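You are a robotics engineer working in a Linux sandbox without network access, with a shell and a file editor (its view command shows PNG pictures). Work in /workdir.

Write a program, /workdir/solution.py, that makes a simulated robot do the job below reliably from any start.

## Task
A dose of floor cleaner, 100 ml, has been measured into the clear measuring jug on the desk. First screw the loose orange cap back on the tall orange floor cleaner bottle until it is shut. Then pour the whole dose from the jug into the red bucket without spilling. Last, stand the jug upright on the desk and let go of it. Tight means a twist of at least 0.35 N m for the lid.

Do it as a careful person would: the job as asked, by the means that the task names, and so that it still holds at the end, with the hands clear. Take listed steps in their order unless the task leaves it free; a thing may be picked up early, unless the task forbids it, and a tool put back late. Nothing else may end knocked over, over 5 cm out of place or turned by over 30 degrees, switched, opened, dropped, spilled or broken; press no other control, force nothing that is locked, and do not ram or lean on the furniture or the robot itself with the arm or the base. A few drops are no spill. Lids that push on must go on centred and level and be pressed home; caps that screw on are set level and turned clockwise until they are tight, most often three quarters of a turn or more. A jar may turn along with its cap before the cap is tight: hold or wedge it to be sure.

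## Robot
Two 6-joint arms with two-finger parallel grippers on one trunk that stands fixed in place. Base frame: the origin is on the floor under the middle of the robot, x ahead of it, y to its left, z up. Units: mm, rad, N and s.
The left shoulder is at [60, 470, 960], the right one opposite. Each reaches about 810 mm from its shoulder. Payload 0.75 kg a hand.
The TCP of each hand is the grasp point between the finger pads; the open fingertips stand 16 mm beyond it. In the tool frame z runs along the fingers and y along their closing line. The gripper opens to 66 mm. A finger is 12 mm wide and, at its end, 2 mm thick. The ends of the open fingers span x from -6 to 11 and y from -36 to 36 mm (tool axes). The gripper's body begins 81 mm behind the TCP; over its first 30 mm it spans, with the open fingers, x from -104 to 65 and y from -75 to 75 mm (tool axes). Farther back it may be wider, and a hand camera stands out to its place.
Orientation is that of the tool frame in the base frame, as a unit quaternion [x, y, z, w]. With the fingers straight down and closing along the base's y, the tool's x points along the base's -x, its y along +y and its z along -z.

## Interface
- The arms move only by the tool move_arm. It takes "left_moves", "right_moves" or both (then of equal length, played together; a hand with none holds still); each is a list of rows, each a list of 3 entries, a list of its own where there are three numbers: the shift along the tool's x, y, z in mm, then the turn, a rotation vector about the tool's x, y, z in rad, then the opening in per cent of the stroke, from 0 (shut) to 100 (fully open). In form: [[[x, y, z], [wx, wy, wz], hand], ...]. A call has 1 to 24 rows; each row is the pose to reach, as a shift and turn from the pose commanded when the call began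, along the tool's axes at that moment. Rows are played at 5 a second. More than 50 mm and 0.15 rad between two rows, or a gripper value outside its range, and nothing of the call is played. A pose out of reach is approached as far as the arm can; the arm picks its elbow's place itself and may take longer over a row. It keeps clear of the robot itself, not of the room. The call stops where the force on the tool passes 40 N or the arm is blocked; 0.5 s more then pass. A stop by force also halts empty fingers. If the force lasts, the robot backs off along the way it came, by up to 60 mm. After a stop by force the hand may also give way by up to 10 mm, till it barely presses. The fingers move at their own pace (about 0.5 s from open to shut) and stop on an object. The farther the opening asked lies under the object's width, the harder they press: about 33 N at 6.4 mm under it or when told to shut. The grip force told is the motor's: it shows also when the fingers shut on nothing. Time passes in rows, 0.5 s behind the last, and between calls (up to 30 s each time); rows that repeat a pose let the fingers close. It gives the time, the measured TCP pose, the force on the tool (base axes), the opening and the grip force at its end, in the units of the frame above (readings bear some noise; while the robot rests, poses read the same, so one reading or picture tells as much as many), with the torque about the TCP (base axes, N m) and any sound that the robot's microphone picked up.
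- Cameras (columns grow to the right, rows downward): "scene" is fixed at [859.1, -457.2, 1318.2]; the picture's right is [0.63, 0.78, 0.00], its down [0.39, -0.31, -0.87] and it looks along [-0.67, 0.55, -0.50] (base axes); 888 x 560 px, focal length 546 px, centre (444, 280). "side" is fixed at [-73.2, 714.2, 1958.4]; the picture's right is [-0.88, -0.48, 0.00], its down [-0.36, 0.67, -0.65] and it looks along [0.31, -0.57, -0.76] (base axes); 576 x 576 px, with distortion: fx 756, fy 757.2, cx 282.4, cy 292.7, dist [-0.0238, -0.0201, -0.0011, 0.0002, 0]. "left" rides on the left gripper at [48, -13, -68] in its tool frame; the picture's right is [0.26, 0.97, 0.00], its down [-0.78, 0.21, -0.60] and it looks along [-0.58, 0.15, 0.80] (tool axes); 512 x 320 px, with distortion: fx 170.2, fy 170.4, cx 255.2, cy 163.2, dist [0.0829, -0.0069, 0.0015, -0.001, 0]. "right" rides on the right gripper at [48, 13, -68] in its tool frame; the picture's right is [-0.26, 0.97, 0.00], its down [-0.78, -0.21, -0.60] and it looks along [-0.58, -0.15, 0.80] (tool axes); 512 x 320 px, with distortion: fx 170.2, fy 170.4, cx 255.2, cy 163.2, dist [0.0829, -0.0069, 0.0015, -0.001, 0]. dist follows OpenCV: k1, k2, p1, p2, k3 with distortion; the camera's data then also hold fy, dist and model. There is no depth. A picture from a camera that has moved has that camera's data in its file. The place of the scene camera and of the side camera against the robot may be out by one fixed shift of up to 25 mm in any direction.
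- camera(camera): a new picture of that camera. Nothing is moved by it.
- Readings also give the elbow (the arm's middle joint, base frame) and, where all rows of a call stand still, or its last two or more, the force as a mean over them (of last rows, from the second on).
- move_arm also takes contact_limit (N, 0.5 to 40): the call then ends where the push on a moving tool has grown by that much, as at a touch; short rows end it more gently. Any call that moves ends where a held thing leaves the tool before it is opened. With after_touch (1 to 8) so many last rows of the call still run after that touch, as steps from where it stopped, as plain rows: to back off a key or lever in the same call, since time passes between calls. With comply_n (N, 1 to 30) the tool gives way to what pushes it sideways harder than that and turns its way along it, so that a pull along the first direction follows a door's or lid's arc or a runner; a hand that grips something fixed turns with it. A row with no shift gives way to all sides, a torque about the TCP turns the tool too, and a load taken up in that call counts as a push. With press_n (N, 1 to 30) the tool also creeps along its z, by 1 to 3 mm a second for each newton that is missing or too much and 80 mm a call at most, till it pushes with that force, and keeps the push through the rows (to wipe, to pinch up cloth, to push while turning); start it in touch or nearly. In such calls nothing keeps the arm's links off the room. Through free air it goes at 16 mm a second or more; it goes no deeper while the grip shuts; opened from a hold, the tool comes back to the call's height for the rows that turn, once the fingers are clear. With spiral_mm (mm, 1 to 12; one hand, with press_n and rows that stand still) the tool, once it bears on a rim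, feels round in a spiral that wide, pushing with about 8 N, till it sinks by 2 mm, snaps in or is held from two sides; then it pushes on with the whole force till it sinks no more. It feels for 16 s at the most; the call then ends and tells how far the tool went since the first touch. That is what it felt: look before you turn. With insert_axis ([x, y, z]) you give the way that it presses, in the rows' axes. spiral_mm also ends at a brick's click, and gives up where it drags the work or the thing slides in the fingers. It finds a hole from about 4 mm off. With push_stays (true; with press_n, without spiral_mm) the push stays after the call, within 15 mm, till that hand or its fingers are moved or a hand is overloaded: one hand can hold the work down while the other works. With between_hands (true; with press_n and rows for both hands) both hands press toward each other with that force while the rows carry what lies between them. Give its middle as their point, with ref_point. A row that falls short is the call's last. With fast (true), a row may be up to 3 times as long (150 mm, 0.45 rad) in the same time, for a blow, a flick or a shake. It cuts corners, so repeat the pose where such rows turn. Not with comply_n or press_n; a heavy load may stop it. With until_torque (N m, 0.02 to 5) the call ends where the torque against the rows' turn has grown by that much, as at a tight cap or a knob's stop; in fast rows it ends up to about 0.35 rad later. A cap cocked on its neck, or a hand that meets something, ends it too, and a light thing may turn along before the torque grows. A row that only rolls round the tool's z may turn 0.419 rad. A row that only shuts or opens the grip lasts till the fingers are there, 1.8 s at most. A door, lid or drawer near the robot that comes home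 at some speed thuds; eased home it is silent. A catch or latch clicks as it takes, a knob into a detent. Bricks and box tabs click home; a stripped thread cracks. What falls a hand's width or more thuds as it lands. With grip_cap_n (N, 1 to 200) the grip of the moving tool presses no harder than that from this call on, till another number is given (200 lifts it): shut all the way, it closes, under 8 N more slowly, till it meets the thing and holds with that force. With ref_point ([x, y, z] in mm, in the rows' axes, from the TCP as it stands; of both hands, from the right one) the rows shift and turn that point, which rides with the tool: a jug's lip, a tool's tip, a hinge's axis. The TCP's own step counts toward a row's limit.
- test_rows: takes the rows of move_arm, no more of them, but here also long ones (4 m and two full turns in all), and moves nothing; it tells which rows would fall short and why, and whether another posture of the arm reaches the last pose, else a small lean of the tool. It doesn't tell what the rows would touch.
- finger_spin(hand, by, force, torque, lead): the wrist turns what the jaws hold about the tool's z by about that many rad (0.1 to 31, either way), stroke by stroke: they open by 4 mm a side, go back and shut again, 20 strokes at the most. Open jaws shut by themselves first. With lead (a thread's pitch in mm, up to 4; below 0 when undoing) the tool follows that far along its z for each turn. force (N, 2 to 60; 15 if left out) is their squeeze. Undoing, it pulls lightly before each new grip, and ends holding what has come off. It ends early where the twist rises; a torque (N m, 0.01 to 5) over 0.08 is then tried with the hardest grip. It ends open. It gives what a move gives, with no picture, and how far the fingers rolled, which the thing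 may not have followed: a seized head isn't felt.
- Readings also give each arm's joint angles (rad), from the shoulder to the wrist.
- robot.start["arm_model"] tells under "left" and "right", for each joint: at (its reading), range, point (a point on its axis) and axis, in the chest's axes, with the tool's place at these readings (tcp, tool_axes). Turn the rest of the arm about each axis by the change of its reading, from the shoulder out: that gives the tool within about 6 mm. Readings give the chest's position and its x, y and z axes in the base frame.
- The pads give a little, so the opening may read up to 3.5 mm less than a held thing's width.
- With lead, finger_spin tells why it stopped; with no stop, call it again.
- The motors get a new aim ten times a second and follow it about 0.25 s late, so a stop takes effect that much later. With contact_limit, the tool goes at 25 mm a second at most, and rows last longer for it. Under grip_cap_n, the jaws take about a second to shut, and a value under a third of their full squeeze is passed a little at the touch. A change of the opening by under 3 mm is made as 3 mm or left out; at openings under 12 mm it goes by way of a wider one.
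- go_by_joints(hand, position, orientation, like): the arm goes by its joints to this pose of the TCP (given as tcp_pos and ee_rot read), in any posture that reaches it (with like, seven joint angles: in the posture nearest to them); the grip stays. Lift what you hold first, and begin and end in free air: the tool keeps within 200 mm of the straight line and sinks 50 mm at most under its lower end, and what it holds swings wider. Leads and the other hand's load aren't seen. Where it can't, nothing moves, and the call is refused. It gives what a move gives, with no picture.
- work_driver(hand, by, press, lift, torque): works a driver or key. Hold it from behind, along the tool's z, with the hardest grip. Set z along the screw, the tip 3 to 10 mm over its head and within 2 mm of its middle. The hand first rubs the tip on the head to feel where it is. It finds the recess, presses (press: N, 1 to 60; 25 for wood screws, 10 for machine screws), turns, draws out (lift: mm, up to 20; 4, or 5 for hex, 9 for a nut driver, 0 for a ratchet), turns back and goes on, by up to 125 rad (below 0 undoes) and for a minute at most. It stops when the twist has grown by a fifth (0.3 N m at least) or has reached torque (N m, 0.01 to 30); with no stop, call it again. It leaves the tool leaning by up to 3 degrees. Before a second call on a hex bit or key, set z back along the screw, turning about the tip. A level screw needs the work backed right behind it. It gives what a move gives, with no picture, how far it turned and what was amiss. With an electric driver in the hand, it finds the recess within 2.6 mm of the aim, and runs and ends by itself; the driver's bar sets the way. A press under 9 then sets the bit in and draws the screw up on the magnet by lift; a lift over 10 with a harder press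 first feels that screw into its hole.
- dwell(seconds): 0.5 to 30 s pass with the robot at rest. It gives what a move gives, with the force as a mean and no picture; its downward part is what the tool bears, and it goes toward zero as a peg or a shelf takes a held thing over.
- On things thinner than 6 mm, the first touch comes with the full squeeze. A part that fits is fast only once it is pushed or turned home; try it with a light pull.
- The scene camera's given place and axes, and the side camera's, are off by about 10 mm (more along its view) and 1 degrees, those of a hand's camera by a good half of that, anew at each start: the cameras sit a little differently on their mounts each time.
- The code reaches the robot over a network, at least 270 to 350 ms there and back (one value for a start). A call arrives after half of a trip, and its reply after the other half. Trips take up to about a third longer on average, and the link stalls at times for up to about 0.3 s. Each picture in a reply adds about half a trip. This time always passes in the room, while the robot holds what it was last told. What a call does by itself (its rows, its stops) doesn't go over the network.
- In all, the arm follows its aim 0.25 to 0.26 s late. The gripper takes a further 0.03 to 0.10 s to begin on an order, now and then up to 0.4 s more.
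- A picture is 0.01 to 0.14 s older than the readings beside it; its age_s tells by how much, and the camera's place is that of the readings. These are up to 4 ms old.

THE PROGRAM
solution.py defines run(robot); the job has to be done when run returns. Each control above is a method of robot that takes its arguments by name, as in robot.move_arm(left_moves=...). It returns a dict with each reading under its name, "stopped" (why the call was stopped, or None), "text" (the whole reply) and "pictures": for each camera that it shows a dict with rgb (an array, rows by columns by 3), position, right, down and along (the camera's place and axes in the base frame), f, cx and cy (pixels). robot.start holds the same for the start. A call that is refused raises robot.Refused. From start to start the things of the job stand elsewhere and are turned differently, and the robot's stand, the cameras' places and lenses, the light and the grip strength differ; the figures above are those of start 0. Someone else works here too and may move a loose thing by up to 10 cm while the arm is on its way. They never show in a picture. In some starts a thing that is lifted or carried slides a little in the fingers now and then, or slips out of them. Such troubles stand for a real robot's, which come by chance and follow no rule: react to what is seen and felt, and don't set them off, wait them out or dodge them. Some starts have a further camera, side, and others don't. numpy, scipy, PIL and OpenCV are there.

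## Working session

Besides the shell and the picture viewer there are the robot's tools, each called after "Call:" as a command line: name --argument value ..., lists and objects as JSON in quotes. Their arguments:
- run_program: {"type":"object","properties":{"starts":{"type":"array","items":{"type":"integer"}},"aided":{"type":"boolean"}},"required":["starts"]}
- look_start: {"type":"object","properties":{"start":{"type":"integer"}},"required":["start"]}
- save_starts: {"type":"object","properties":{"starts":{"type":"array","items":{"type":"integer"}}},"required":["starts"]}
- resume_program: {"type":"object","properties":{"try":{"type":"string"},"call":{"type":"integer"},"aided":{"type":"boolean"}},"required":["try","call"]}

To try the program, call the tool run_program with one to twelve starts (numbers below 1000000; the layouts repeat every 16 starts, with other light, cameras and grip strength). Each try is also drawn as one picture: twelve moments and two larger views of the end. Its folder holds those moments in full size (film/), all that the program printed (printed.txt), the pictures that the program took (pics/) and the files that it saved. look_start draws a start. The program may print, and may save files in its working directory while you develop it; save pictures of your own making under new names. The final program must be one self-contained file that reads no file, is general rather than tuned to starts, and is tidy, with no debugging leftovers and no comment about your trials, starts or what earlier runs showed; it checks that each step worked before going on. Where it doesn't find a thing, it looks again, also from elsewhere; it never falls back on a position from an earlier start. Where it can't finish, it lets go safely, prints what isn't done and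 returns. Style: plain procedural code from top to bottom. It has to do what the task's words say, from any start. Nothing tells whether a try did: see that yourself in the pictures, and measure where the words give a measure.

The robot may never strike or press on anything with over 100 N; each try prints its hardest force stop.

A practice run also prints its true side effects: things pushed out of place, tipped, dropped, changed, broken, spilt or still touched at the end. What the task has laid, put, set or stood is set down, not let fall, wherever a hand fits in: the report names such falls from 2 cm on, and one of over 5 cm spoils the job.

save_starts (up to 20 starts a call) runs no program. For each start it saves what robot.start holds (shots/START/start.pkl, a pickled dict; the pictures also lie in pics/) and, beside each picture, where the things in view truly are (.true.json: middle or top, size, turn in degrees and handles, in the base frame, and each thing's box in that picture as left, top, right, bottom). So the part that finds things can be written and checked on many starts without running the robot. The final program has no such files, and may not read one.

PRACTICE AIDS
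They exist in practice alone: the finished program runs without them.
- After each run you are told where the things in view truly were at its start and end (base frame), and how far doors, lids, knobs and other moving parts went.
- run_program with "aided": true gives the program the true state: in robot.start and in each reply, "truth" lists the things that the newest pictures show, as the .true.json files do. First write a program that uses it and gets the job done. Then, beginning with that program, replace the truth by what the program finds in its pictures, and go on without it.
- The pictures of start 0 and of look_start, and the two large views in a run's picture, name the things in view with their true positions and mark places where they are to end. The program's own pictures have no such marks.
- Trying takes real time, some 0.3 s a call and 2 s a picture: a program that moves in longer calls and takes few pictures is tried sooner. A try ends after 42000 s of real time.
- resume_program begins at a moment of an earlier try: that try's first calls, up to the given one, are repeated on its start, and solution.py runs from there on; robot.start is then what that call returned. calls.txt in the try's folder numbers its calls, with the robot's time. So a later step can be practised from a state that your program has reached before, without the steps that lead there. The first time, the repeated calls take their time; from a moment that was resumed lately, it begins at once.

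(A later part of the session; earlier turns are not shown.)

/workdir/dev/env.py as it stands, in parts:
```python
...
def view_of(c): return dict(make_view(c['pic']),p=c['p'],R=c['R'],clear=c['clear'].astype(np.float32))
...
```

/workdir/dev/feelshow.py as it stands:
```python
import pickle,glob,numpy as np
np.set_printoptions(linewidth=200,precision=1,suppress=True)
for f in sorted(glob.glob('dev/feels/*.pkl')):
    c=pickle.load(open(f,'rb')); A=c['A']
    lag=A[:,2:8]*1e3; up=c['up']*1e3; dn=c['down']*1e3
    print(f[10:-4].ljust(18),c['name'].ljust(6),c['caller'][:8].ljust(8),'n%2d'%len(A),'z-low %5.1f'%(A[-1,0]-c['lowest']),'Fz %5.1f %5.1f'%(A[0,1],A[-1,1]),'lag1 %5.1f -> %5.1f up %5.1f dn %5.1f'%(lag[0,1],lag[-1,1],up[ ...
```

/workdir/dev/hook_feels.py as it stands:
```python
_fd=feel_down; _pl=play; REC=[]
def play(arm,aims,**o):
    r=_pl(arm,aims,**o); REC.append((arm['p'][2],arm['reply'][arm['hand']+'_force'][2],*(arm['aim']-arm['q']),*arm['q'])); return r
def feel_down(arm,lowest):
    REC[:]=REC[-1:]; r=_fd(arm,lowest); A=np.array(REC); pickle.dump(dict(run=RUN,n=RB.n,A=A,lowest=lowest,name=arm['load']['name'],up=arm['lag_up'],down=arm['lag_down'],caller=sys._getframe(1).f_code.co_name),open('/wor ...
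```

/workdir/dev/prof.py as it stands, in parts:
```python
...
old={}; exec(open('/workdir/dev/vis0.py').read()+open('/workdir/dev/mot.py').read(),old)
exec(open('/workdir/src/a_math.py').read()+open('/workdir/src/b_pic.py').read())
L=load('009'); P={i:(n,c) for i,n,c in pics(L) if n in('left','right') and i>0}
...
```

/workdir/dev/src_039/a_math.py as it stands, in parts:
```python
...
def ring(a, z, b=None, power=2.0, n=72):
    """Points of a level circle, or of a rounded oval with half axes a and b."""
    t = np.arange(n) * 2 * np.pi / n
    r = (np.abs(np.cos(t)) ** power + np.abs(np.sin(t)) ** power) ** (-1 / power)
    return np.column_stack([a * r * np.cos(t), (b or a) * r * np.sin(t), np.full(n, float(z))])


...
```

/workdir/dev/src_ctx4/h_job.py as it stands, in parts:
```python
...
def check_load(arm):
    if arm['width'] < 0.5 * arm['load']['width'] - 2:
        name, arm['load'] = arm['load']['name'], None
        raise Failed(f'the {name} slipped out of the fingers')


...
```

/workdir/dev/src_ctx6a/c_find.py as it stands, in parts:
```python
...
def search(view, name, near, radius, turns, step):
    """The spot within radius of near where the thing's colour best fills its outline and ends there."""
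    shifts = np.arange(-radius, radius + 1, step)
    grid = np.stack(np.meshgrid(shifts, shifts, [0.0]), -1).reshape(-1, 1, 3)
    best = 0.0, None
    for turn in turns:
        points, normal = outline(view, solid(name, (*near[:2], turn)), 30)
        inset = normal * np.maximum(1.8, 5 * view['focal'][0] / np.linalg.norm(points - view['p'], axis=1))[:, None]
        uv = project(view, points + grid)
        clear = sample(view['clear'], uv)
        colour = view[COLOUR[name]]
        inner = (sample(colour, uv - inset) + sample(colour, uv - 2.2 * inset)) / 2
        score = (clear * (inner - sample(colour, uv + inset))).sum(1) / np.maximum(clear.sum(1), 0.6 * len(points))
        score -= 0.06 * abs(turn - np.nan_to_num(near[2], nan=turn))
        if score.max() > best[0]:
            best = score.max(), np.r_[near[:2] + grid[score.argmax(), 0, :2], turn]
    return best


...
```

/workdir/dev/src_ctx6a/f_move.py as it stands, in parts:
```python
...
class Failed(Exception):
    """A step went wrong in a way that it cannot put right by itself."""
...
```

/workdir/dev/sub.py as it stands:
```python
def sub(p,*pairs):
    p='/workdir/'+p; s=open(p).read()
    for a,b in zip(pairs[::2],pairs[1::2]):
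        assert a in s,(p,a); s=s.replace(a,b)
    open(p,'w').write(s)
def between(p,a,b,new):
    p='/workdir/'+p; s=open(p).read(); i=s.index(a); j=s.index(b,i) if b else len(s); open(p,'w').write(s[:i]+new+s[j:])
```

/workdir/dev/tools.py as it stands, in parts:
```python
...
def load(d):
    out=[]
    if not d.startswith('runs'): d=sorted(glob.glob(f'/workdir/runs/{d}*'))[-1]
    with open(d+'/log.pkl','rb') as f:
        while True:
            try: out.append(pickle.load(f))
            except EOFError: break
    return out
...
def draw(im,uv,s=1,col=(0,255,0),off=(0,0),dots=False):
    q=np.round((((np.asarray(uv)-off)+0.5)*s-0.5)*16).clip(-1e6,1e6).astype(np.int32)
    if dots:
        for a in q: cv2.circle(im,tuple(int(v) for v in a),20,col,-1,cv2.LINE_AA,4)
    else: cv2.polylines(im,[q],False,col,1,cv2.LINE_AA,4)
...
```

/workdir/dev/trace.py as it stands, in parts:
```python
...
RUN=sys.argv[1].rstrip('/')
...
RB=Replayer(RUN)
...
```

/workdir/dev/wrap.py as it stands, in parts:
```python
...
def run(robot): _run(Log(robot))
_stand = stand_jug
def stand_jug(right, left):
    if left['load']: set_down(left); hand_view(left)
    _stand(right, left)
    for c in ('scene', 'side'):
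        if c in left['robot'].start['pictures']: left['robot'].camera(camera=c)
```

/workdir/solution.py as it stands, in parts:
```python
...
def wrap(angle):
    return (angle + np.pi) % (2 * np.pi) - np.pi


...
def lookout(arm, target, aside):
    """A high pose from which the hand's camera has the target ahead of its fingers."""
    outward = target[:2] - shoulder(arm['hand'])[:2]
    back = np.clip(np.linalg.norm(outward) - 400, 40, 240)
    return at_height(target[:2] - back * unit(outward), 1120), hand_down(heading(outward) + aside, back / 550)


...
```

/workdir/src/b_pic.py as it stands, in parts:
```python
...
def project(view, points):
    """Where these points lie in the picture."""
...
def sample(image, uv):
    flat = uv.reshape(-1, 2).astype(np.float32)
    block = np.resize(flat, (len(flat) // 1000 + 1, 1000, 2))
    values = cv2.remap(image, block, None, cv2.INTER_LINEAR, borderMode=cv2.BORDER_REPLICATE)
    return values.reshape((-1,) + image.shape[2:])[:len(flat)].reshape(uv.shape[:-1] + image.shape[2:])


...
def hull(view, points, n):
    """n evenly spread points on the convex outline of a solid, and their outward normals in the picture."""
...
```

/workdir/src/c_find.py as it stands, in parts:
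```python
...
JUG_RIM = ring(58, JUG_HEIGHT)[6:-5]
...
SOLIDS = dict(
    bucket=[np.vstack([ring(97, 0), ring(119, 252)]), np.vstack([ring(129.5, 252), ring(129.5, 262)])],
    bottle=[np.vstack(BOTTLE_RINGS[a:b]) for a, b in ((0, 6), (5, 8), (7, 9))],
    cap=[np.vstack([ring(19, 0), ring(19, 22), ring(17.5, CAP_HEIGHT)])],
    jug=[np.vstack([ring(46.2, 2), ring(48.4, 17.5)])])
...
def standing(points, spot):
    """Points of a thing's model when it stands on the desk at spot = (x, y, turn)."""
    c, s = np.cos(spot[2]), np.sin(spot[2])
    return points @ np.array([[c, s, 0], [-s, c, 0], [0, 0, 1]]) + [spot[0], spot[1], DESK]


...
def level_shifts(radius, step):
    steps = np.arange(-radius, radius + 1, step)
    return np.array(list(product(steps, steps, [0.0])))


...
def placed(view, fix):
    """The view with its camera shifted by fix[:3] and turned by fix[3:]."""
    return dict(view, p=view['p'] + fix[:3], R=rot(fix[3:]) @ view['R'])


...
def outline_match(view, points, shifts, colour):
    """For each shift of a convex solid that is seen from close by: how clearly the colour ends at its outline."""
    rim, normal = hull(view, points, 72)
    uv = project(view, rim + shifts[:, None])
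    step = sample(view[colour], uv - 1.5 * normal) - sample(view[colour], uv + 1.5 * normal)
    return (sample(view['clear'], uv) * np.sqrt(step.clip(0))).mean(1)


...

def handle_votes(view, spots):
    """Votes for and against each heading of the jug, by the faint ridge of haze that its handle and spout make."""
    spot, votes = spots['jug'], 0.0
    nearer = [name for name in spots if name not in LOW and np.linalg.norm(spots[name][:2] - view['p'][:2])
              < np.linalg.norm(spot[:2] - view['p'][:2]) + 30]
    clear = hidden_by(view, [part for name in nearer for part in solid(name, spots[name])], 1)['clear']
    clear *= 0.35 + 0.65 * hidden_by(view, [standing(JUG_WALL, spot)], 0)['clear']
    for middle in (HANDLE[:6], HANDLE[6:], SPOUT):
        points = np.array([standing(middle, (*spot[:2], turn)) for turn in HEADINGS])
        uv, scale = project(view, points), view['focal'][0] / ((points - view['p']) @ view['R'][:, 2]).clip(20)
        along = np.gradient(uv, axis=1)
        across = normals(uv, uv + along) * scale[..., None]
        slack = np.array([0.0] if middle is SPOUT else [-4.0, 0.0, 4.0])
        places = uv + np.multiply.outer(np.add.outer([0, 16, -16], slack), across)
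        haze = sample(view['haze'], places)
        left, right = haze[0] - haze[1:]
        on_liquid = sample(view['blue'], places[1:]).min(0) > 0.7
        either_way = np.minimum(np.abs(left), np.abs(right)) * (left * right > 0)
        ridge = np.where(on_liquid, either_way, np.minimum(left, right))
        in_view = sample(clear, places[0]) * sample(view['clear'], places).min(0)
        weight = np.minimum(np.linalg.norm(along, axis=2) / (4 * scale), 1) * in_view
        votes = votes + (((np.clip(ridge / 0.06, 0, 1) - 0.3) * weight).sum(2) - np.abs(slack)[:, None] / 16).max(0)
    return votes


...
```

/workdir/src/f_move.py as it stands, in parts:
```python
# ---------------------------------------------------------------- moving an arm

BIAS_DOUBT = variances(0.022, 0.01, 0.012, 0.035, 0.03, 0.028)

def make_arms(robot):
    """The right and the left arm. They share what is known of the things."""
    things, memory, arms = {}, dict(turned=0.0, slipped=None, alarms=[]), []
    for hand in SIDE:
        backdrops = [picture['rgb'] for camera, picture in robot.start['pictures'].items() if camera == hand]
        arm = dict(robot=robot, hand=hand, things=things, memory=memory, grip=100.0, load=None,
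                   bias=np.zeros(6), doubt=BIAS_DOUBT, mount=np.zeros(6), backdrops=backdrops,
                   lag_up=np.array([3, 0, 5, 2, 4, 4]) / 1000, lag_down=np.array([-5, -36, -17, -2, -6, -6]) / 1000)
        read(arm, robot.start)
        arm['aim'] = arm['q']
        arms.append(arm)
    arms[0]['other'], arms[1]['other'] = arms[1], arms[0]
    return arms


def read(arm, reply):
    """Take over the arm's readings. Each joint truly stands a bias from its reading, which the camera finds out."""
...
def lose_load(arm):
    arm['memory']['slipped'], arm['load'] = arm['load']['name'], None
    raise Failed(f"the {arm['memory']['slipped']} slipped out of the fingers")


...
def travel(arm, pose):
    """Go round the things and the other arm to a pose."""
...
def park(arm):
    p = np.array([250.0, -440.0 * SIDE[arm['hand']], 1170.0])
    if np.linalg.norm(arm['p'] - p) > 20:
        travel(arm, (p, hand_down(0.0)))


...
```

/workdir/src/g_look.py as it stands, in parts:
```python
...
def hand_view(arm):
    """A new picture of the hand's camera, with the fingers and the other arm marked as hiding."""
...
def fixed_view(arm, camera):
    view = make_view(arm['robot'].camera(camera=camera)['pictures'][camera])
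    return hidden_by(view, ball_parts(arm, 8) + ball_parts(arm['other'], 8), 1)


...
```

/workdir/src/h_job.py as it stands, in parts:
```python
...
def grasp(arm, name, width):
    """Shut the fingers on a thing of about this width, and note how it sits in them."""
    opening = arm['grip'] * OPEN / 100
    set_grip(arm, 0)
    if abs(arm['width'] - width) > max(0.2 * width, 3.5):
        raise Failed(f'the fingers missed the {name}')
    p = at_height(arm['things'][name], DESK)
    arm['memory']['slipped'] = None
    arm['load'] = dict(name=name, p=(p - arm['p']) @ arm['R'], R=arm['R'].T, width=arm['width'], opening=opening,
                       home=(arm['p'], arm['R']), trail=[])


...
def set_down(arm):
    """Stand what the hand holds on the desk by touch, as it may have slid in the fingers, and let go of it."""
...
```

Call:
run_program --starts '[108,109,110,111,112,113,114,115]'

```text
start 108: the program ran to its end; ended at 502 s after 270 calls; force stops 0; side effects: none; picture: runs/041_start108/film.png
truly, at the start (base frame, mm): cleaner bottle middle [539.0, -165.0, 854.0], turned 63.0 degrees; measuring jug middle [395.0, 40.0, 802.0], turned 180.0 degrees; bucket middle [450.0, 240.0, 862.0], turned -90.0 degrees; office desk top [450.0, 80.0, 730.0], turned -90.0 degrees; bucket handle middle [326.0, 240.0, 968.0], turned to 93.0 degrees (shut 93.0, open -93.0)
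truly, at the end (base frame, mm): cleaner bottle middle [506.0, -156.0, 854.0], turned 140.0 degrees; measuring jug middle [407.0, 35.0, 802.0], turned 171.0 degrees; bucket middle [450.0, 240.0, 862.0], turned -90.0 degrees; office desk top [450.0, 80.0, 730.0], turned -90.0 degrees; bucket handle middle [326.0, 240.0, 968.0], turned to 93.0 degrees (shut 93.0, open -93.0); lid middle [506.0, -156.0, 970.0], turned -35.0 degrees
truly, parts that move: bucket handle turns from 93 (shut) to -93 (open) degrees: 93 at the start, 93 to 93 on the way, 93 at the end; printer scan key slides from 0 (shut) to 2 (open) mm: -0 at the start, -0 to -0 on the way, -0 at the end; printer copy key slides from 0 (shut) to 2 (open) mm: -0 at the start, -0 to -0 on the way, -0 at the end; printer power key slides from 0 (shut) to 2 (open) mm: -0 at the start, -0 to -0 on the way, -0 at the end; keyboard space key slides from 0 (shut) to 2 (open) mm: -0 at the start, -0 to -0 on the way, -0 at the end; keyboard z key slides from 0 (shut) to 2 (open) mm: -0 at the start, -0 to -0 on the way, -0 at the end; ink hatch turns from 0 (shut) to 95 (open) degrees: -0 at the start, -0 to -0 on the way, -0 at the end; keyboard a key slides from 0 (shut) to 2 (open) mm: -0 at the start, -0 to -0 on the way, -0 at the end
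 bottle#24 w33.7; f20; cap#64 w38.0; f11; f11; hook True #112
 2.38 2.36 0.16! jug#216 w2.6; -2/0.029 10/0.030 14/0.036 15/0.032 19/-0.007 25/-0.067 f24;The cap is tight, the dose is in the bucket and the jug stands on the desk.

start 109: the program ran to its end; ended at 502 s after 268 calls; force stops 0; side effects: none; picture: runs/041_start109/film.png
truly, at the start (base frame, mm): cleaner bottle middle [386.0, -197.0, 854.0], turned -141.0 degrees; measuring jug middle [295.0, -10.0, 802.0], turned 180.0 degrees; bucket middle [340.0, 200.0, 862.0], turned 5.0 degrees; office desk top [350.0, 30.0, 730.0], turned -90.0 degrees; bucket handle middle [350.0, 76.0, 968.0], turned to 93.0 degrees (shut 93.0, open -93.0); printer scan key middle [557.0, -112.0, 922.0], slid to -0.0 (shut 0.0, open 2.0); printer copy key middle [557.0, -76.0, 922.0], slid to -0.0 (shut 0.0, open 2.0); printer power key middle [557.0, -40.0, 922.0], slid to -0.0 (shut 0.0, open 2.0)
truly, at the end (base frame, mm): cleaner bottle middle [381.0, -194.0, 854.0], turned 148.0 degrees; measuring jug middle [313.0, -15.0, 802.0], turned 165.0 degrees; bucket middle [340.0, 200.0, 862.0], turned 5.0 degrees; office desk top [350.0, 30.0, 730.0], turned -90.0 degrees; lid middle [381.0, -194.0, 970.0], turned 55.0 degrees; bucket handle middle [350.0, 76.0, 968.0], turned to 93.0 degrees (shut 93.0, open -93.0)
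truly, parts that move: bucket handle turns from 93 (shut) to -93 (open) degrees: 93 at the start, 93 to 93 on the way, 93 at the end; printer scan key slides from 0 (shut) to 2 (open) mm: -0 at the start, -0 to -0 on the way, -0 at the end; printer copy key slides from 0 (shut) to 2 (open) mm: -0 at the start, -0 to -0 on the way, -0 at the end; printer power key slides from 0 (shut) to 2 (open) mm: -0 at the start, -0 to -0 on the way, -0 at the end; keyboard space key slides from 0 (shut) to 2 (open) mm: -0 at the start, -0 to -0 on the way, -0 at the end; keyboard z key slides from 0 (shut) to 2 (open) mm: -0 at the start, -0 to -0 on the way, -0 at the end; keyboard a key slides from 0 (shut) to 2 (open) mm: -0 at the start, -0 to -0 on the way, -0 at the end; keyboard x key slides from 0 (shut) to 2 (open) mm: -0 at the start, -0 to -0 on the way, -0 at the end
 bottle#24 w33.6; f12; cap#69 w38.6; f11; f12; hook True #113
 2.39 2.36 0.19! jug#204 w5.6; -5/0.029 -6/0.032 -5/0.031 -11/0.024 -8/-0.020 -3/-0.055 f11;The cap is tight, the dose is in the bucket and the jug stands on the desk.

start 110: the program ran to its end; ended at 434 s after 228 calls; force stops 0; side effects: none; picture: runs/041_start110/film.png
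truly, at the start (base frame, mm): cleaner bottle middle [447.0, -66.0, 854.0], turned 139.0 degrees; measuring jug middle [345.0, 90.0, 802.0], turned 180.0 degrees; bucket middle [406.0, 298.0, 862.0], turned -87.0 degrees; office desk top [400.0, 130.0, 730.0], turned -90.0 degrees; bucket handle middle [282.0, 292.0, 968.0], turned to 93.0 degrees (shut 93.0, open -93.0); keyboard mail key middle [428.0, -476.0, 746.0], slid to -0.0 (shut 0.0, open 2.0); keyboard print key middle [431.0, -424.0, 746.0], slid to -0.0 (shut 0.0, open 2.0); keyboard enter key middle [453.0, -484.0, 746.0], slid to -0.0 (shut 0.0, open 2.0); keyboard back key middle [455.0, -456.0, 746.0], slid to -0.0 (shut 0.0, open 2.0); keyboard m key middle [457.0, -427.0, 746.0], slid to -0.0 (shut 0.0, open 2.0); keyboard save key middle [435.0, -372.0, 746.0], slid to -0.0 (shut 0.0, open 2.0); keyboard n key middle [458.0, -408.0, 746.0], slid to -0.0 (shut 0.0, open 2.0); keyboard l key middle [474.0, -462.0, 746.0], slid to -0.0 (shut 0.0, open 2.0); keyboard k key middle [475.0, -443.0, 746.0], slid to -0.0 (shut 0.0, open 2.0); keyboard b key middle [460.0, -389.0, 746.0], slid to -0.0 (shut 0.0, open 2.0)
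truly, at the end (base frame, mm): cleaner bottle middle [442.0, -67.0, 854.0], turned 147.0 degrees; measuring jug middle [347.0, 92.0, 802.0], turned 178.0 degrees; bucket middle [406.0, 298.0, 862.0], turned -87.0 degrees; office desk top [400.0, 130.0, 730.0], turned -90.0 degrees; bucket handle middle [282.0, 292.0, 968.0], turned to 93.0 degrees (shut 93.0, open -93.0)
truly, parts that move: bucket handle turns from 93 (shut) to -93 (open) degrees: 93 at the start, 93 to 93 on the way, 93 at the end; keyboard mail key slides from 0 (shut) to 2 (open) mm: -0 at the start, -0 to -0 on the way, -0 at the end; keyboard print key slides from 0 (shut) to 2 (open) mm: -0 at the start, -0 to -0 on the way, -0 at the end; keyboard enter key slides from 0 (shut) to 2 (open) mm: -0 at the start, -0 to -0 on the way, -0 at the end; keyboard back key slides from 0 (shut) to 2 (open) mm: -0 at the start, -0 to -0 on the way, -0 at the end; keyboard m key slides from 0 (shut) to 2 (open) mm: -0 at the start, -0 to -0 on the way, -0 at the end; keyboard save key slides from 0 (shut) to 2 (open) mm: -0 at the start, -0 to -0 on the way, -0 at the end; keyboard n key slides from 0 (shut) to 2 (open) mm: -0 at the start, -0 to -0 on the way, -0 at the end
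 cap#19 w38.2; f12; f10; hook True #64
 2.39 2.24! 0.05! jug#161 w3.8; 2/0.014 2/0.022 2/0.063 3/0.040 2/-0.006 12/-0.078 f12;The cap is tight, the dose is in the bucket and the jug stands on the desk.

start 111: the program ran to its end; ended at 517 s after 284 calls; force stops 0; side effects: none; picture: runs/041_start111/film.png
truly, at the start (base frame, mm): cleaner bottle middle [413.0, -154.0, 854.0], turned 56.0 degrees; measuring jug middle [345.0, 40.0, 802.0], turned 180.0 degrees; bucket middle [400.0, 240.0, 862.0], turned -90.0 degrees; office desk top [400.0, 80.0, 730.0], turned -90.0 degrees; bucket handle middle [276.0, 240.0, 968.0], turned to 93.0 degrees (shut 93.0, open -93.0); keyboard print key middle [431.0, -474.0, 746.0], slid to -0.0 (shut 0.0, open 2.0); keyboard mail key middle [428.0, -526.0, 746.0], slid to -0.0 (shut 0.0, open 2.0); keyboard save key middle [435.0, -422.0, 746.0], slid to -0.0 (shut 0.0, open 2.0); keyboard m key middle [457.0, -477.0, 746.0], slid to -0.0 (shut 0.0, open 2.0); keyboard n key middle [458.0, -458.0, 746.0], slid to -0.0 (shut 0.0, open 2.0); keyboard back key middle [455.0, -506.0, 746.0], slid to -0.0 (shut 0.0, open 2.0); keyboard b key middle [460.0, -439.0, 746.0], slid to -0.0 (shut 0.0, open 2.0); keyboard enter key middle [453.0, -534.0, 746.0], slid to -0.0 (shut 0.0, open 2.0); keyboard v key middle [461.0, -420.0, 746.0], slid to -0.0 (shut 0.0, open 2.0); keyboard space key middle [438.0, -370.0, 746.0], slid to -0.0 (shut 0.0, open 2.0); keyboard j key middle [476.0, -474.0, 746.0], slid to -0.0 (shut 0.0, open 2.0)
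truly, at the end (base frame, mm): cleaner bottle middle [433.0, -152.0, 854.0], turned -33.0 degrees; measuring jug middle [348.0, 37.0, 802.0], turned 174.0 degrees; bucket middle [400.0, 240.0, 862.0], turned -90.0 degrees; office desk top [400.0, 80.0, 730.0], turned -90.0 degrees; bucket handle middle [276.0, 240.0, 968.0], turned to 93.0 degrees (shut 93.0, open -93.0); lid middle [433.0, -152.0, 970.0], turned -37.0 degrees
truly, parts that move: bucket handle turns from 93 (shut) to -93 (open) degrees: 93 at the start, 93 to 93 on the way, 93 at the end; keyboard print key slides from 0 (shut) to 2 (open) mm: -0 at the start, -0 to -0 on the way, -0 at the end; keyboard mail key slides from 0 (shut) to 2 (open) mm: -0 at the start, -0 to -0 on the way, -0 at the end; keyboard save key slides from 0 (shut) to 2 (open) mm: -0 at the start, -0 to -0 on the way, -0 at the end; keyboard m key slides from 0 (shut) to 2 (open) mm: -0 at the start, -0 to -0 on the way, -0 at the end; keyboard n key slides from 0 (shut) to 2 (open) mm: -0 at the start, -0 to -0 on the way, -0 at the end; keyboard back key slides from 0 (shut) to 2 (open) mm: -0 at the start, -0 to -0 on the way, -0 at the end; keyboard b key slides from 0 (shut) to 2 (open) mm: -0 at the start, -0 to -0 on the way, -0 at the end
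 bottle#21 w33.6; f12; cap#69 w38.4; f12; f9; hook True #125
 2.38 2.25! 0.06! jug#222 w3.2; -5/0.015 -2/0.020 6/0.038 3/0.029 5/-0.017 16/-0.078 f12;The cap is tight, the dose is in the bucket and the jug stands on the desk.

start 112: the program ran to its end; ended at 486 s after 271 calls; force stops 0; side effects: none; picture: runs/041_start112/film.png
truly, at the start (base frame, mm): cleaner bottle middle [425.0, -145.0, 854.0], turned -51.0 degrees; measuring jug middle [345.0, -10.0, 802.0], turned 180.0 degrees; bucket middle [421.0, 210.0, 862.0], turned 99.0 degrees; office desk top [400.0, 30.0, 730.0], turned -90.0 degrees; bucket handle middle [544.0, 228.0, 968.0], turned to 93.0 degrees (shut 93.0, open -93.0); printer scan key middle [607.0, -112.0, 922.0], slid to -0.0 (shut 0.0, open 2.0)
truly, at the end (base frame, mm): cleaner bottle middle [427.0, -146.0, 854.0], turned -23.0 degrees; measuring jug middle [356.0, -9.0, 802.0], turned 169.0 degrees; bucket middle [421.0, 210.0, 862.0], turned 99.0 degrees; office desk top [400.0, 30.0, 730.0], turned -90.0 degrees; lid middle [427.0, -146.0, 970.0], turned -85.0 degrees; bucket handle middle [544.0, 228.0, 968.0], turned to 93.0 degrees (shut 93.0, open -93.0)
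truly, parts that move: bucket handle turns from 93 (shut) to -93 (open) degrees: 93 at the start, 93 to 93 on the way, 93 at the end; printer scan key slides from 0 (shut) to 2 (open) mm: -0 at the start, -0 to -0 on the way, -0 at the end; printer copy key slides from 0 (shut) to 2 (open) mm: -0 at the start, -0 to -0 on the way, -0 at the end; keyboard space key slides from 0 (shut) to 2 (open) mm: -0 at the start, -0 to -0 on the way, -0 at the end; printer power key slides from 0 (shut) to 2 (open) mm: -0 at the start, -0 to -0 on the way, -0 at the end; keyboard z key slides from 0 (shut) to 2 (open) mm: -0 at the start, -0 to -0 on the way, -0 at the end; ink hatch turns from 0 (shut) to 95 (open) degrees: -0 at the start, -0 to -0 on the way, -0 at the end; printer output flap turns from 0 (shut) to 90 (open) degrees: 0 at the start, 0 to 0 on the way, 0 at the end
 bottle#21 w33.3; f13; cap#68 w38.4; f11; f8; hook True #115
 2.39 2.36 0.17! jug#210 w3.8; -5/0.014 -7/0.024 -6/0.036 -2/0.001 0/-0.031 10/-0.063 f12;The cap is tight, the dose is in the bucket and the jug stands on the desk.

start 113: the program ran to its end; ended at 421 s after 214 calls; force stops 0; side effects: none; picture: runs/041_start113/film.png
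truly, at the start (base frame, mm): cleaner bottle middle [357.0, -79.0, 854.0], turned 162.0 degrees; measuring jug middle [345.0, 40.0, 802.0], turned 180.0 degrees; bucket middle [414.0, 252.0, 862.0], turned -179.0 degrees; office desk top [400.0, 80.0, 730.0], turned -90.0 degrees; bucket handle middle [411.0, 376.0, 968.0], turned to 93.0 degrees (shut 93.0, open -93.0); keyboard print key middle [431.0, -474.0, 746.0], slid to -0.0 (shut 0.0, open 2.0); keyboard mail key middle [428.0, -526.0, 746.0], slid to -0.0 (shut 0.0, open 2.0); keyboard save key middle [435.0, -422.0, 746.0], slid to -0.0 (shut 0.0, open 2.0); keyboard m key middle [457.0, -477.0, 746.0], slid to -0.0 (shut 0.0, open 2.0); keyboard n key middle [458.0, -458.0, 746.0], slid to -0.0 (shut 0.0, open 2.0); keyboard back key middle [455.0, -506.0, 746.0], slid to -0.0 (shut 0.0, open 2.0); keyboard b key middle [460.0, -439.0, 746.0], slid to -0.0 (shut 0.0, open 2.0); keyboard enter key middle [453.0, -534.0, 746.0], slid to -0.0 (shut 0.0, open 2.0); keyboard v key middle [461.0, -420.0, 746.0], slid to -0.0 (shut 0.0, open 2.0); keyboard space key middle [438.0, -370.0, 746.0], slid to -0.0 (shut 0.0, open 2.0); keyboard c key middle [462.0, -401.0, 746.0], slid to -0.0 (shut 0.0, open 2.0)
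truly, at the end (base frame, mm): cleaner bottle middle [352.0, -80.0, 854.0], turned 158.0 degrees; measuring jug middle [350.0, 43.0, 802.0], turned 178.0 degrees; bucket middle [414.0, 252.0, 862.0], turned -179.0 degrees; office desk top [400.0, 80.0, 730.0], turned -90.0 degrees; bucket handle middle [411.0, 376.0, 968.0], turned to 93.0 degrees (shut 93.0, open -93.0); lid middle [352.0, -80.0, 970.0], turned -71.0 degrees
truly, parts that move: bucket handle turns from 93 (shut) to -93 (open) degrees: 93 at the start, 93 to 93 on the way, 93 at the end; keyboard print key slides from 0 (shut) to 2 (open) mm: -0 at the start, -0 to -0 on the way, -0 at the end; keyboard mail key slides from 0 (shut) to 2 (open) mm: -0 at the start, -0 to -0 on the way, -0 at the end; keyboard save key slides from 0 (shut) to 2 (open) mm: -0 at the start, -0 to -0 on the way, -0 at the end; keyboard m key slides from 0 (shut) to 2 (open) mm: -0 at the start, -0 to -0 on the way, -0 at the end; keyboard n key slides from 0 (shut) to 2 (open) mm: -0 at the start, -0 to -0 on the way, -0 at the end; keyboard back key slides from 0 (shut) to 2 (open) mm: -0 at the start, -0 to -0 on the way, -0 at the end; keyboard b key slides from 0 (shut) to 2 (open) mm: -0 at the start, -0 to -0 on the way, -0 at the end
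 cap#19 w38.1; f10; f9; hook True #62
 2.39 2.26! 0.06! jug#155 w4.5; -9/-0.003 -12/-0.002 -5/0.019 -1/0.075 1/0.050 0/-0.092 f14;The cap is tight, the dose is in the bucket and the jug stands on the desk.

start 114: the program ran to its end; ended at 520 s after 274 calls; force stops 1, the hardest at 40 N; side effects: none; picture: runs/041_start114/film.png
truly, at the start (base frame, mm): cleaner bottle middle [465.0, -48.0, 854.0], turned 180.0 degrees; measuring jug middle [429.0, 66.0, 802.0], turned 4.0 degrees; bucket middle [450.0, 290.0, 862.0], turned -90.0 degrees; office desk top [450.0, 130.0, 730.0], turned -90.0 degrees; bucket handle middle [326.0, 290.0, 968.0], turned to 93.0 degrees (shut 93.0, open -93.0); keyboard mail key middle [478.0, -476.0, 746.0], slid to -0.0 (shut 0.0, open 2.0)
truly, at the end (base frame, mm): cleaner bottle middle [463.0, -93.0, 854.0], turned 168.0 degrees; measuring jug middle [436.0, 63.0, 802.0], turned -6.0 degrees; bucket middle [450.0, 290.0, 862.0], turned -90.0 degrees; office desk top [450.0, 130.0, 730.0], turned -90.0 degrees; bucket handle middle [326.0, 290.0, 968.0], turned to 93.0 degrees (shut 93.0, open -93.0)
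truly, parts that move: bucket handle turns from 93 (shut) to -93 (open) degrees: 93 at the start, 93 to 93 on the way, 93 at the end; keyboard mail key slides from 0 (shut) to 2 (open) mm: -0 at the start, -0 to -0 on the way, -0 at the end; printer scan key slides from 0 (shut) to 2 (open) mm: -0 at the start, -0 to -0 on the way, -0 at the end; printer copy key slides from 0 (shut) to 2 (open) mm: -0 at the start, -0 to -0 on the way, -0 at the end; keyboard space key slides from 0 (shut) to 2 (open) mm: -0 at the start, -0 to -0 on the way, -0 at the end; keyboard z key slides from 0 (shut) to 2 (open) mm: -0 at the start, -0 to -0 on the way, -0 at the end; keyboard x key slides from 0 (shut) to 2 (open) mm: -0 at the start, -0 to -0 on the way, -0 at the end; keyboard a key slides from 0 (shut) to 2 (open) mm: -0 at the start, -0 to -0 on the way, -0 at the end
 bottle#22 w32.4; f12; cap#70 w37.8; f9; f8; hook True #117
 2.39 2.36 !176 the force on the tool ; 0.09 0.11! jug#216 w3.6; -3/0.036 -3/0.040 -1/0.047 2/0.026 6/-0.027 15/-0.068 f14;The cap is tight, the dose is in the bucket and the jug stands on the desk.

start 115: the program ran to its end; ended at 411 s after 206 calls; force stops 0; side effects: none; picture: runs/041_start115/film.png
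truly, at the start (base frame, mm): cleaner bottle middle [430.0, -118.0, 854.0], turned 137.0 degrees; measuring jug middle [386.0, 38.0, 802.0], turned -176.0 degrees; bucket middle [412.0, 258.0, 862.0], turned -88.0 degrees; office desk top [400.0, 80.0, 730.0], turned -90.0 degrees; bucket handle middle [288.0, 254.0, 968.0], turned to 93.0 degrees (shut 93.0, open -93.0); keyboard print key middle [431.0, -474.0, 746.0], slid to -0.0 (shut 0.0, open 2.0); keyboard mail key middle [428.0, -526.0, 746.0], slid to -0.0 (shut 0.0, open 2.0); keyboard save key middle [435.0, -422.0, 746.0], slid to -0.0 (shut 0.0, open 2.0); keyboard m key middle [457.0, -477.0, 746.0], slid to -0.0 (shut 0.0, open 2.0); keyboard n key middle [458.0, -458.0, 746.0], slid to -0.0 (shut 0.0, open 2.0); keyboard back key middle [455.0, -506.0, 746.0], slid to -0.0 (shut 0.0, open 2.0); keyboard b key middle [460.0, -439.0, 746.0], slid to -0.0 (shut 0.0, open 2.0); keyboard enter key middle [453.0, -534.0, 746.0], slid to -0.0 (shut 0.0, open 2.0); keyboard v key middle [461.0, -420.0, 746.0], slid to -0.0 (shut 0.0, open 2.0); keyboard space key middle [438.0, -370.0, 746.0], slid to -0.0 (shut 0.0, open 2.0); keyboard c key middle [462.0, -401.0, 746.0], slid to -0.0 (shut 0.0, open 2.0)
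truly, at the end (base frame, mm): cleaner bottle middle [431.0, -117.0, 854.0], turned 139.0 degrees; measuring jug middle [405.0, 36.0, 802.0], turned 171.0 degrees; bucket middle [412.0, 258.0, 862.0], turned -88.0 degrees; office desk top [400.0, 80.0, 730.0], turned -90.0 degrees; bucket handle middle [288.0, 254.0, 968.0], turned to 93.0 degrees (shut 93.0, open -93.0); lid middle [431.0, -117.0, 970.0], turned -52.0 degrees
truly, parts that move: bucket handle turns from 93 (shut) to -93 (open) degrees: 93 at the start, 93 to 93 on the way, 93 at the end; keyboard print key slides from 0 (shut) to 2 (open) mm: -0 at the start, -0 to -0 on the way, -0 at the end; keyboard mail key slides from 0 (shut) to 2 (open) mm: -0 at the start, -0 to -0 on the way, -0 at the end; keyboard save key slides from 0 (shut) to 2 (open) mm: -0 at the start, -0 to -0 on the way, -0 at the end; keyboard m key slides from 0 (shut) to 2 (open) mm: -0 at the start, -0 to -0 on the way, -0 at the end; keyboard n key slides from 0 (shut) to 2 (open) mm: -0 at the start, -0 to -0 on the way, -0 at the end; keyboard back key slides from 0 (shut) to 2 (open) mm: -0 at the start, -0 to -0 on the way, -0 at the end; keyboard b key slides from 0 (shut) to 2 (open) mm: -0 at the start, -0 to -0 on the way, -0 at the end
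 cap#17 w37.8; f14; f13; hook True #61
 2.39 2.36 0.15! jug#153 w3.1; 1/-0.022 0/-0.018 -1/0.024 -2/0.019 1/-0.036 11/-0.098 f27;The cap is tight, the dose is in the bucket and the jug stands on the desk.
```

```bash
cd /workdir && mkdir -p dev/stand && cat > dev/hook_stand.py <<'E'
exec(open('/workdir/dev/hook_feels.py').read())
def stand_jug(right,left):
    set_down(left); v=hand_view(left); pic=RB.L[RB.n][2]['pictures']['left']; park(left)
    out=[dict(cam='left',pic=pic,p=v['p'],R=v['R'],clear=v['clear']>.5,spot=left['things']['jug'],things=dict(left['things']))]
    for c in ('scene','side'):
        if c in RB.start['pictures']:
            fix,spots=left['memory']['fixed'][c]; v=placed(fixed_view(left,c),fix)
            out.append(dict(cam=c,pic=RB.L[RB.n][2]['pictures'][c],p=v['p'],R=v['R'],clear=v['clear']>.5,spot=spots.get('jug'),things=spots))
    pickle.dump(out,open('/workdir/dev/stand/%s.pkl'%RUN.split('/')[-1],'wb'))
E
ls -d runs/041_* | xargs -P2 -I{} python3 dev/trace.py {} "exec(open('dev/hook_stand.py').read())" >/dev/null; python3 dev/feelshow.py | grep '^041' | grep -v ' cap '; cat > /tmp/a.py <<'E'
exec(open('dev/env.py').read())
ims=[]
for f in sorted(glob.glob('dev/stand/*.pkl')):
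    c=pickle.load(open(f,'rb'))[0]; v=view_of(c); im=c['pic']['rgb'].copy()
    for pts in (JUG_RIM[::3],ring(47,2,n=20)): draw(im,project(v,standing(pts,c['spot'])),1,dots=True)
    ims.append(im[:280,70:440])
cv2.imwrite('dev/v.png',np.vstack([np.hstack(ims[:4]),np.hstack(ims[4:8])])[...,::-1])
E
python3 /tmp/a.py
```

```text
041_start108_044   bottle set_down n12 z-low  19.7 Fz  -6.3   8.5 lag1 -10.0 ->  -6.2 up -10.0 dn -62.4 | lag2 -10.0 ->  14.4 up  11.4 dn -10.0  q1 0.46 q2 1.30
041_start108_263   jug    set_down n18 z-low  24.0 Fz   0.8   9.9 lag1   8.8 ->  15.0 up   8.8 dn -38.9 | lag2 -12.5 ->   1.7 up  -4.5 dn -14.5  q1 0.76 q2 1.11
041_start109_048   bottle set_down n16 z-low  11.6 Fz  -4.8  16.9 lag1  -0.8 ->  10.5 up  -0.8 dn -40.4 | lag2  -0.9 ->  13.5 up  -0.9 dn -11.1  q1 0.24 q2 1.56
041_start109_261   jug    set_down n29 z-low  10.5 Fz   3.0  12.4 lag1  10.3 ->  19.3 up  10.3 dn -38.9 | lag2  -3.8 ->   2.8 up  14.8 dn  -5.8  q1 0.71 q2 1.30
041_start110_221   jug    set_down n30 z-low  11.8 Fz  -0.3  15.3 lag1  14.4 ->  24.0 up  14.4 dn -33.2 | lag2   8.6 ->  26.2 up  21.4 dn   8.6  q1 0.83 q2 1.03
041_start111_044   bottle set_down n17 z-low  12.4 Fz -10.4  17.4 lag1  -9.1 ->  -1.7 up  -9.1 dn -57.2 | lag2 -12.8 ->  21.4 up  12.4 dn -13.8  q1 0.40 q2 1.32
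041_start111_277   jug    set_down n28 z-low  11.7 Fz   0.5  14.0 lag1   2.0 ->  13.7 up   2.0 dn -39.4 | lag2   5.8 ->  17.2 up  10.2 dn   5.8  q1 0.83 q2 1.01
041_start112_044   bottle set_down n14 z-low  13.5 Fz   0.1  15.5 lag1  -2.0 ->   6.1 up  -2.0 dn -48.3 | lag2   0.5 ->  15.1 up   5.5 dn -14.5  q1 0.38 q2 1.37
041_start112_264   jug    set_down n27 z-low  11.7 Fz  -0.2  12.6 lag1  -0.4 ->   6.0 up  -0.4 dn -50.0 | lag2   2.5 ->  16.4 up  14.1 dn   2.5  q1 0.86 q2 0.98
041_start113_207   jug    set_down n25 z-low  13.9 Fz   2.9  12.5 lag1   9.3 ->  19.4 up   9.3 dn -17.7 | lag2   3.9 ->   1.1 up   3.9 dn -16.1  q1 0.55 q2 1.56
041_start114_048   bottle set_down n16 z-low  12.2 Fz   2.5   6.8 lag1  -8.0 ->  -1.2 up  -8.0 dn -60.0 | lag2   0.6 ->  13.8 up   2.6 dn  -5.6  q1 0.36 q2 1.47
041_start114_267   jug    set_down n25 z-low  14.3 Fz   0.0  12.0 lag1  28.0 ->  24.9 up  28.0 dn  -9.7 | lag2 -11.0 ->  19.5 up   5.0 dn -11.0  q1 0.84 q2 0.99
041_start115_199   jug    set_down n19 z-low  26.5 Fz   4.2  12.0 lag1   1.1 ->  -0.6 up   1.1 dn -54.7 | lag2   4.0 ->  32.9 up  18.0 dn   4.0  q1 0.92 q2 0.81
```

View /workdir/dev/v.png

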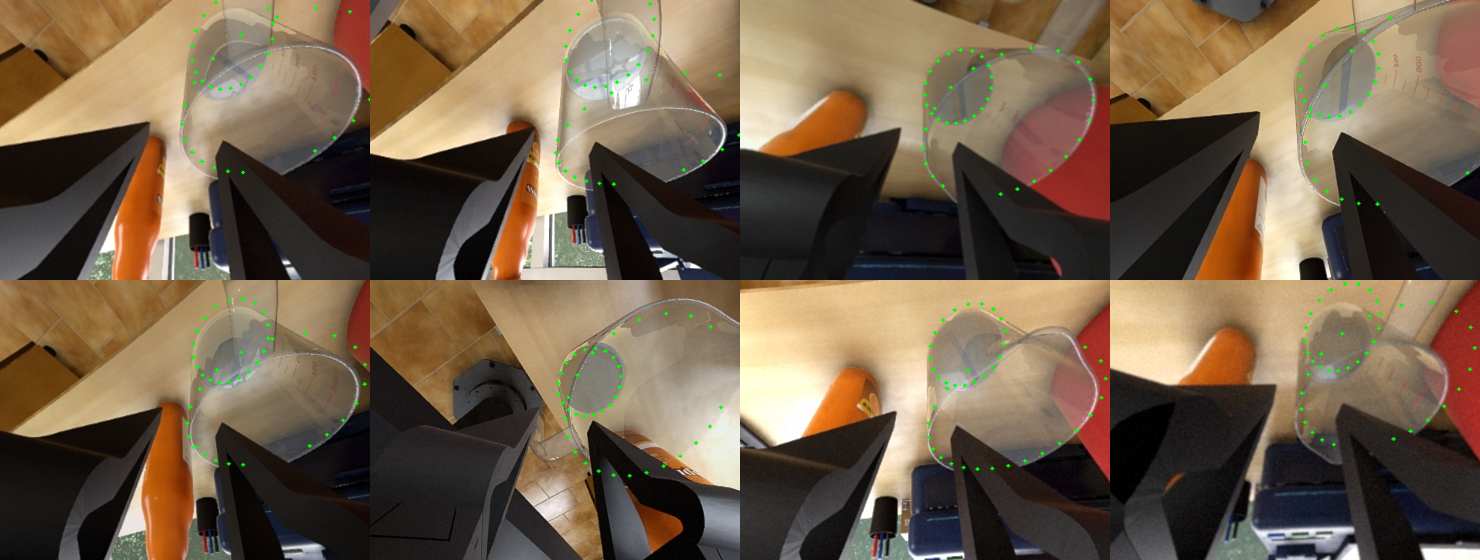

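```bash
cd /workdir && cat > /tmp/a.py <<'E'
exec(open('dev/env.py').read())
def floor(v,spot,col):
    shifts=level_shifts(42,3); pts=standing(SOLIDS['jug'][0][:72],spot)
    rim,normal=hull(v,pts,48); inset=normal*np.maximum(2,6*v['focal'][0]/np.linalg.norm(rim-v['p'],axis=1))[:,None]
    uv=project(v,rim+shifts[:,None]); clear=sample(v['clear'],uv)
    step=sample(v[col],uv-inset)-sample(v[col],uv+inset)
    return (((step>0.02)*clear).sum(1)/np.maximum(clear.sum(1),30)).max()
for f in sorted(glob.glob('dev/stand/*.pkl')):
    print(f[-7:-4],end=' ')
    for c in pickle.load(open(f,'rb')):
        if c['spot'] is None: continue
        v=view_of(c); s=c['spot']; dec=[s+d for d in ([0,-260,0],[60,-300,0],[110,0,0],[0,-110,0],[0,120,0])]
        for col in ('navy','haze') if c['cam']=='left' else ('navy',):
            print('|',c['cam'][:2],col[0],'%.2f'%floor(v,s,col),'dec %.2f'%max(floor(v,d,col) for d in dec),end=' ')
        if c['cam']=='left':
            om=lambda s: outline_match(v,standing(SOLIDS['jug'][0][:72],s),level_shifts(42,3),'navy').max()
            print('| om %.3f %.3f'%(om(s),max(om(d) for d in dec)),end=' ')
    print()
E
python3 /tmp/a.py
```

```text
108 | le n 0.77 dec 0.40 | le h 0.90 dec 0.92 | om 0.113 0.091 | sc n 1.00 dec 0.62 | si n 1.00 dec 0.50 
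109 | le n 0.81 dec 0.56 | le h 0.94 dec 0.83 | om 0.133 0.095 | sc n 1.00 dec 0.52 | si n 0.85 dec 0.58 
110 | le n 0.65 dec 0.52 | le h 0.62 dec 0.81 | om 0.118 0.082 | sc n 0.77 dec 0.44 
111 | le n 0.67 dec 0.49 | le h 0.78 dec 0.94 | om 0.110 0.079 | sc n 1.00 dec 0.44 | si n 0.79 dec 0.60 
112 | le n 0.75 dec 0.37 | le h 0.96 dec 0.92 | om 0.112 0.089 | sc n 1.00 dec 0.38 
113 | le n 0.79 dec 0.37 | le h 0.81 dec 0.62 | om 0.142 0.079 | sc n 0.96 dec 0.42 | si n 1.00 dec 0.60 
114 | le n 0.94 dec 0.70 | le h 0.94 dec 0.96 | om 0.134 0.128 | sc n 0.83 dec 0.42 
115 | le n 0.71 dec 0.66 | le h 0.77 dec 0.89 | om 0.130 0.099 | sc n 0.69 dec 0.56 | si n 0.90 dec 0.62 
```

```bash
cd /workdir && python3 - <<'E'
exec(open('dev/sub.py').read())
sub('src/c_find.py',"def handle_votes(view, spots):",'''def jug_stands(view, spot):
    """Whether the empty jug's floor, which is greyer than the desk, lies flat near this spot."""
    points, normal = hull(view, standing(ring(46.2, 2), spot), 48)
    inset = normal * np.maximum(2, 6 * view['focal'][0] / np.linalg.norm(points - view['p'], axis=1))[:, None]
    uv = project(view, points + level_shifts(42, 3)[:, None])
    clear, greyer = sample(view['clear'], uv), sample(view['navy'], uv - inset) > sample(view['navy'], uv + inset) + 0.02
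    return ((clear * greyer).sum(1) / np.maximum(clear.sum(1), 30)).max() > 0.66


def handle_votes(view, spots):'''.replace("    clear, greyer = sample(view['clear'], uv), sample(","    clear = sample(view['clear'], uv)\n    greyer = sample("))
between('src/h_job.py',"def stand_jug(right, left):","\n\n# ------",'''def stand_jug(right, left):
    """Set the jug down, take the hand away and see that it stands."""
    if left['load']:
        set_down(left)
    park(left)
    for camera, (fix, spots) in left['memory']['fixed'].items():
        if 'jug' in spots and jug_stands(placed(fixed_view(left, camera), fix), spots['jug']):
            return
    for arm in (right, left):
        travel(arm, lookout(arm, arm['things']['jug'], 0.0))
        view = hand_view(arm)
        park(arm)
        if jug_stands(view, arm['things']['jug']):
            return
    raise Failed('the jug cannot be seen standing on the desk')
''')
sub('src/h_job.py',"    arm['memory']['slipped'] = None\n","")
sub('src/f_move.py',"dict(turned=0.0, slipped=None, alarms=[])","dict(turned=0.0, alarms=[])",
"""    arm['memory']['slipped'], arm['load'] = arm['load']['name'], None
    raise Failed(f"the {arm['memory']['slipped']} slipped out of the fingers")
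""","""    name, arm['load'] = arm['load']['name'], None
    raise Failed(f'the {name} slipped out of the fingers')
""")
between('dev/wrap.py',"_stand = stand_jug",None,"")
E
grep -n "slipped" src/*.py; cat > /tmp/h.py <<'E'
exec(open('/workdir/src/b_pic.py').read()); _s=open('/workdir/src/c_find.py').read(); exec(_s[_s.index('def jug_stands'):_s.index('def handle_votes')].replace(' > 0.66',''))
_hv=hand_view
def hand_view(arm):
    v=_hv(arm)
    if RB.n>236: print(RB.n,'%.2f'%jug_stands(v,np.array([354,41,0.])),'dec %.2f'%jug_stands(v,np.array([400,-300,0.])),end='; ')
    if RB.n>272: raise StopIteration('ok')
    return v
E
python3 dev/trace.py runs/038_start17 "exec(open('/tmp/h.py').read())"; cat > /tmp/a.py <<'E'
exec(open('dev/env.py').read())
print([[bool(jug_stands(view_of(c),c['spot'])) for c in pickle.load(open(f,'rb'))[1:] if c['spot'] is not None] for f in sorted(glob.glob('dev/stand/*.pkl'))])
E
python3 /tmp/a.py; dev/build.sh; awk 'length>120' solution.py; grep -n "print\|open(" solution.py; tail -75 solution.py
```

```text
src/f_move.py:64:    raise Failed(f'the {name} slipped out of the fingers')
Trouble in pouring the dose: the jug is not empty.
239 0.81 dec 0.06; 241 0.73 dec 0.07; 243 0.81 dec 0.00; 245 0.33 dec 0.10; 247 0.75 dec 0.03; 249 0.85 dec 0.00; 251 0.72 dec 0.08; Trouble in pouring the dose: the jug cannot be found.
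258 0.81 dec 0.09; 260 0.71 dec 0.06; 262 0.81 dec 0.00; 264 0.37 dec 0.10; 266 0.73 dec 0.03; 268 0.85 dec 0.00; 270 0.52 dec 0.10; Trouble in pouring the dose: the jug cannot be found.
277 0.83 dec 0.06; end: ok
[[True, True], [True, True], [True], [True, True], [True], [True, True], [True], [True, True]]
1501:            print(f"The {arm['hand']} arm is not clear yet: {trouble}.")
1515:                print(f'Trouble in {words}: {trouble}.')
1519:            print('Not done:', '; '.join(words for _, words in steps[k:]))
1521:    print('The cap is tight, the dose is in the bucket and the jug stands on the desk.')
    at_first, blue = check_jug(left)
    glide(left, jug_poses(grip, carry[:1])[0], step=4)
    for part, step in ((carry[:3], 12), (carry[2:], 16), (pour[:2], 16), (pour[1:], 6)):
        check_unmoved(left, ['bucket'])
        slide = check_jug(left)[0] - at_first
        if slide > 21:
            alarm(left, 'the jug has slid in the fingers')
        poses = jug_poses(dict(grip, p=grip['p'] + max(slide, 0) * UP), part)
        move(left, inverse('left', line([(left['p'], left['R']), *poses[1:]], step, step / 280))[1:])
    way = []
    for seconds in (6, 20):
        move(left, way[::-1])
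        left['robot'].dwell(seconds=seconds)
        way = retrace(left)
        if check_jug(left)[1] < blue - 0.025:
            return
    raise Failed('the jug is not empty')


def stand_jug(right, left):
    """Set the jug down, take the hand away and see that it stands."""
    if left['load']:
        set_down(left)
    park(left)
    for camera, (fix, spots) in left['memory']['fixed'].items():
        if 'jug' in spots and jug_stands(placed(fixed_view(left, camera), fix), spots['jug']):
            return
    for arm in (right, left):
        travel(arm, lookout(arm, arm['things']['jug'], 0.0))
        view = hand_view(arm)
        park(arm)
        if jug_stands(view, arm['things']['jug']):
            return
    raise Failed('the jug cannot be seen standing on the desk')


# ---------------------------------------------------------------- the whole job

def go_clear(arm):
    """Put back what the hand holds, or just open it, and park the arm. What can't go back is set down where it is."""
    for attempt in range(4):
        try:
            if arm['load'] and attempt < 2:
                retrace(arm)
                set_down(arm)
            elif arm['load']:
                feel_down(arm, arm['load']['home'][0][2] - 12)
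                let_go(arm, arm['load']['opening'])
            elif arm['p'][2] < DESK + 340:
                let_go(arm, max(arm['width'], OPEN * (arm['grip'] == 0)))
            park(arm)
            set_grip(arm, OPEN)
            return
        except (Failed, arm['robot'].Refused) as trouble:
            print(f"The {arm['hand']} arm is not clear yet: {trouble}.")


def run(robot):
    """Do the steps in their order. After any trouble the hands are cleared and the step begins anew with a look."""
    right, left = make_arms(robot)
    steps = [(put_cap_on, 'putting the cap on'), (tighten_cap, 'screwing the cap tight'),
             (pour_dose, 'pouring the dose'), (stand_jug, 'standing the jug on the desk')]
    for k, (step, words) in enumerate(steps):
        for _ in range(5):
            try:
                step(right, left)
                break
            except (Failed, robot.Refused) as trouble:
                print(f'Trouble in {words}: {trouble}.')
                go_clear(right)
                go_clear(left)
        else:
            print('Not done:', '; '.join(words for _, words in steps[k:]))
            return
    print('The cap is tight, the dose is in the bucket and the jug stands on the desk.')
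```

```bash
cd /workdir && cp -r src dev/src_final1 && cp solution.py dev/solution_final1.py && md5sum solution.py && wc -l solution.py
```

```text
73043646a047dbcf438e61940a29d038  solution.py
1521 solution.py
```

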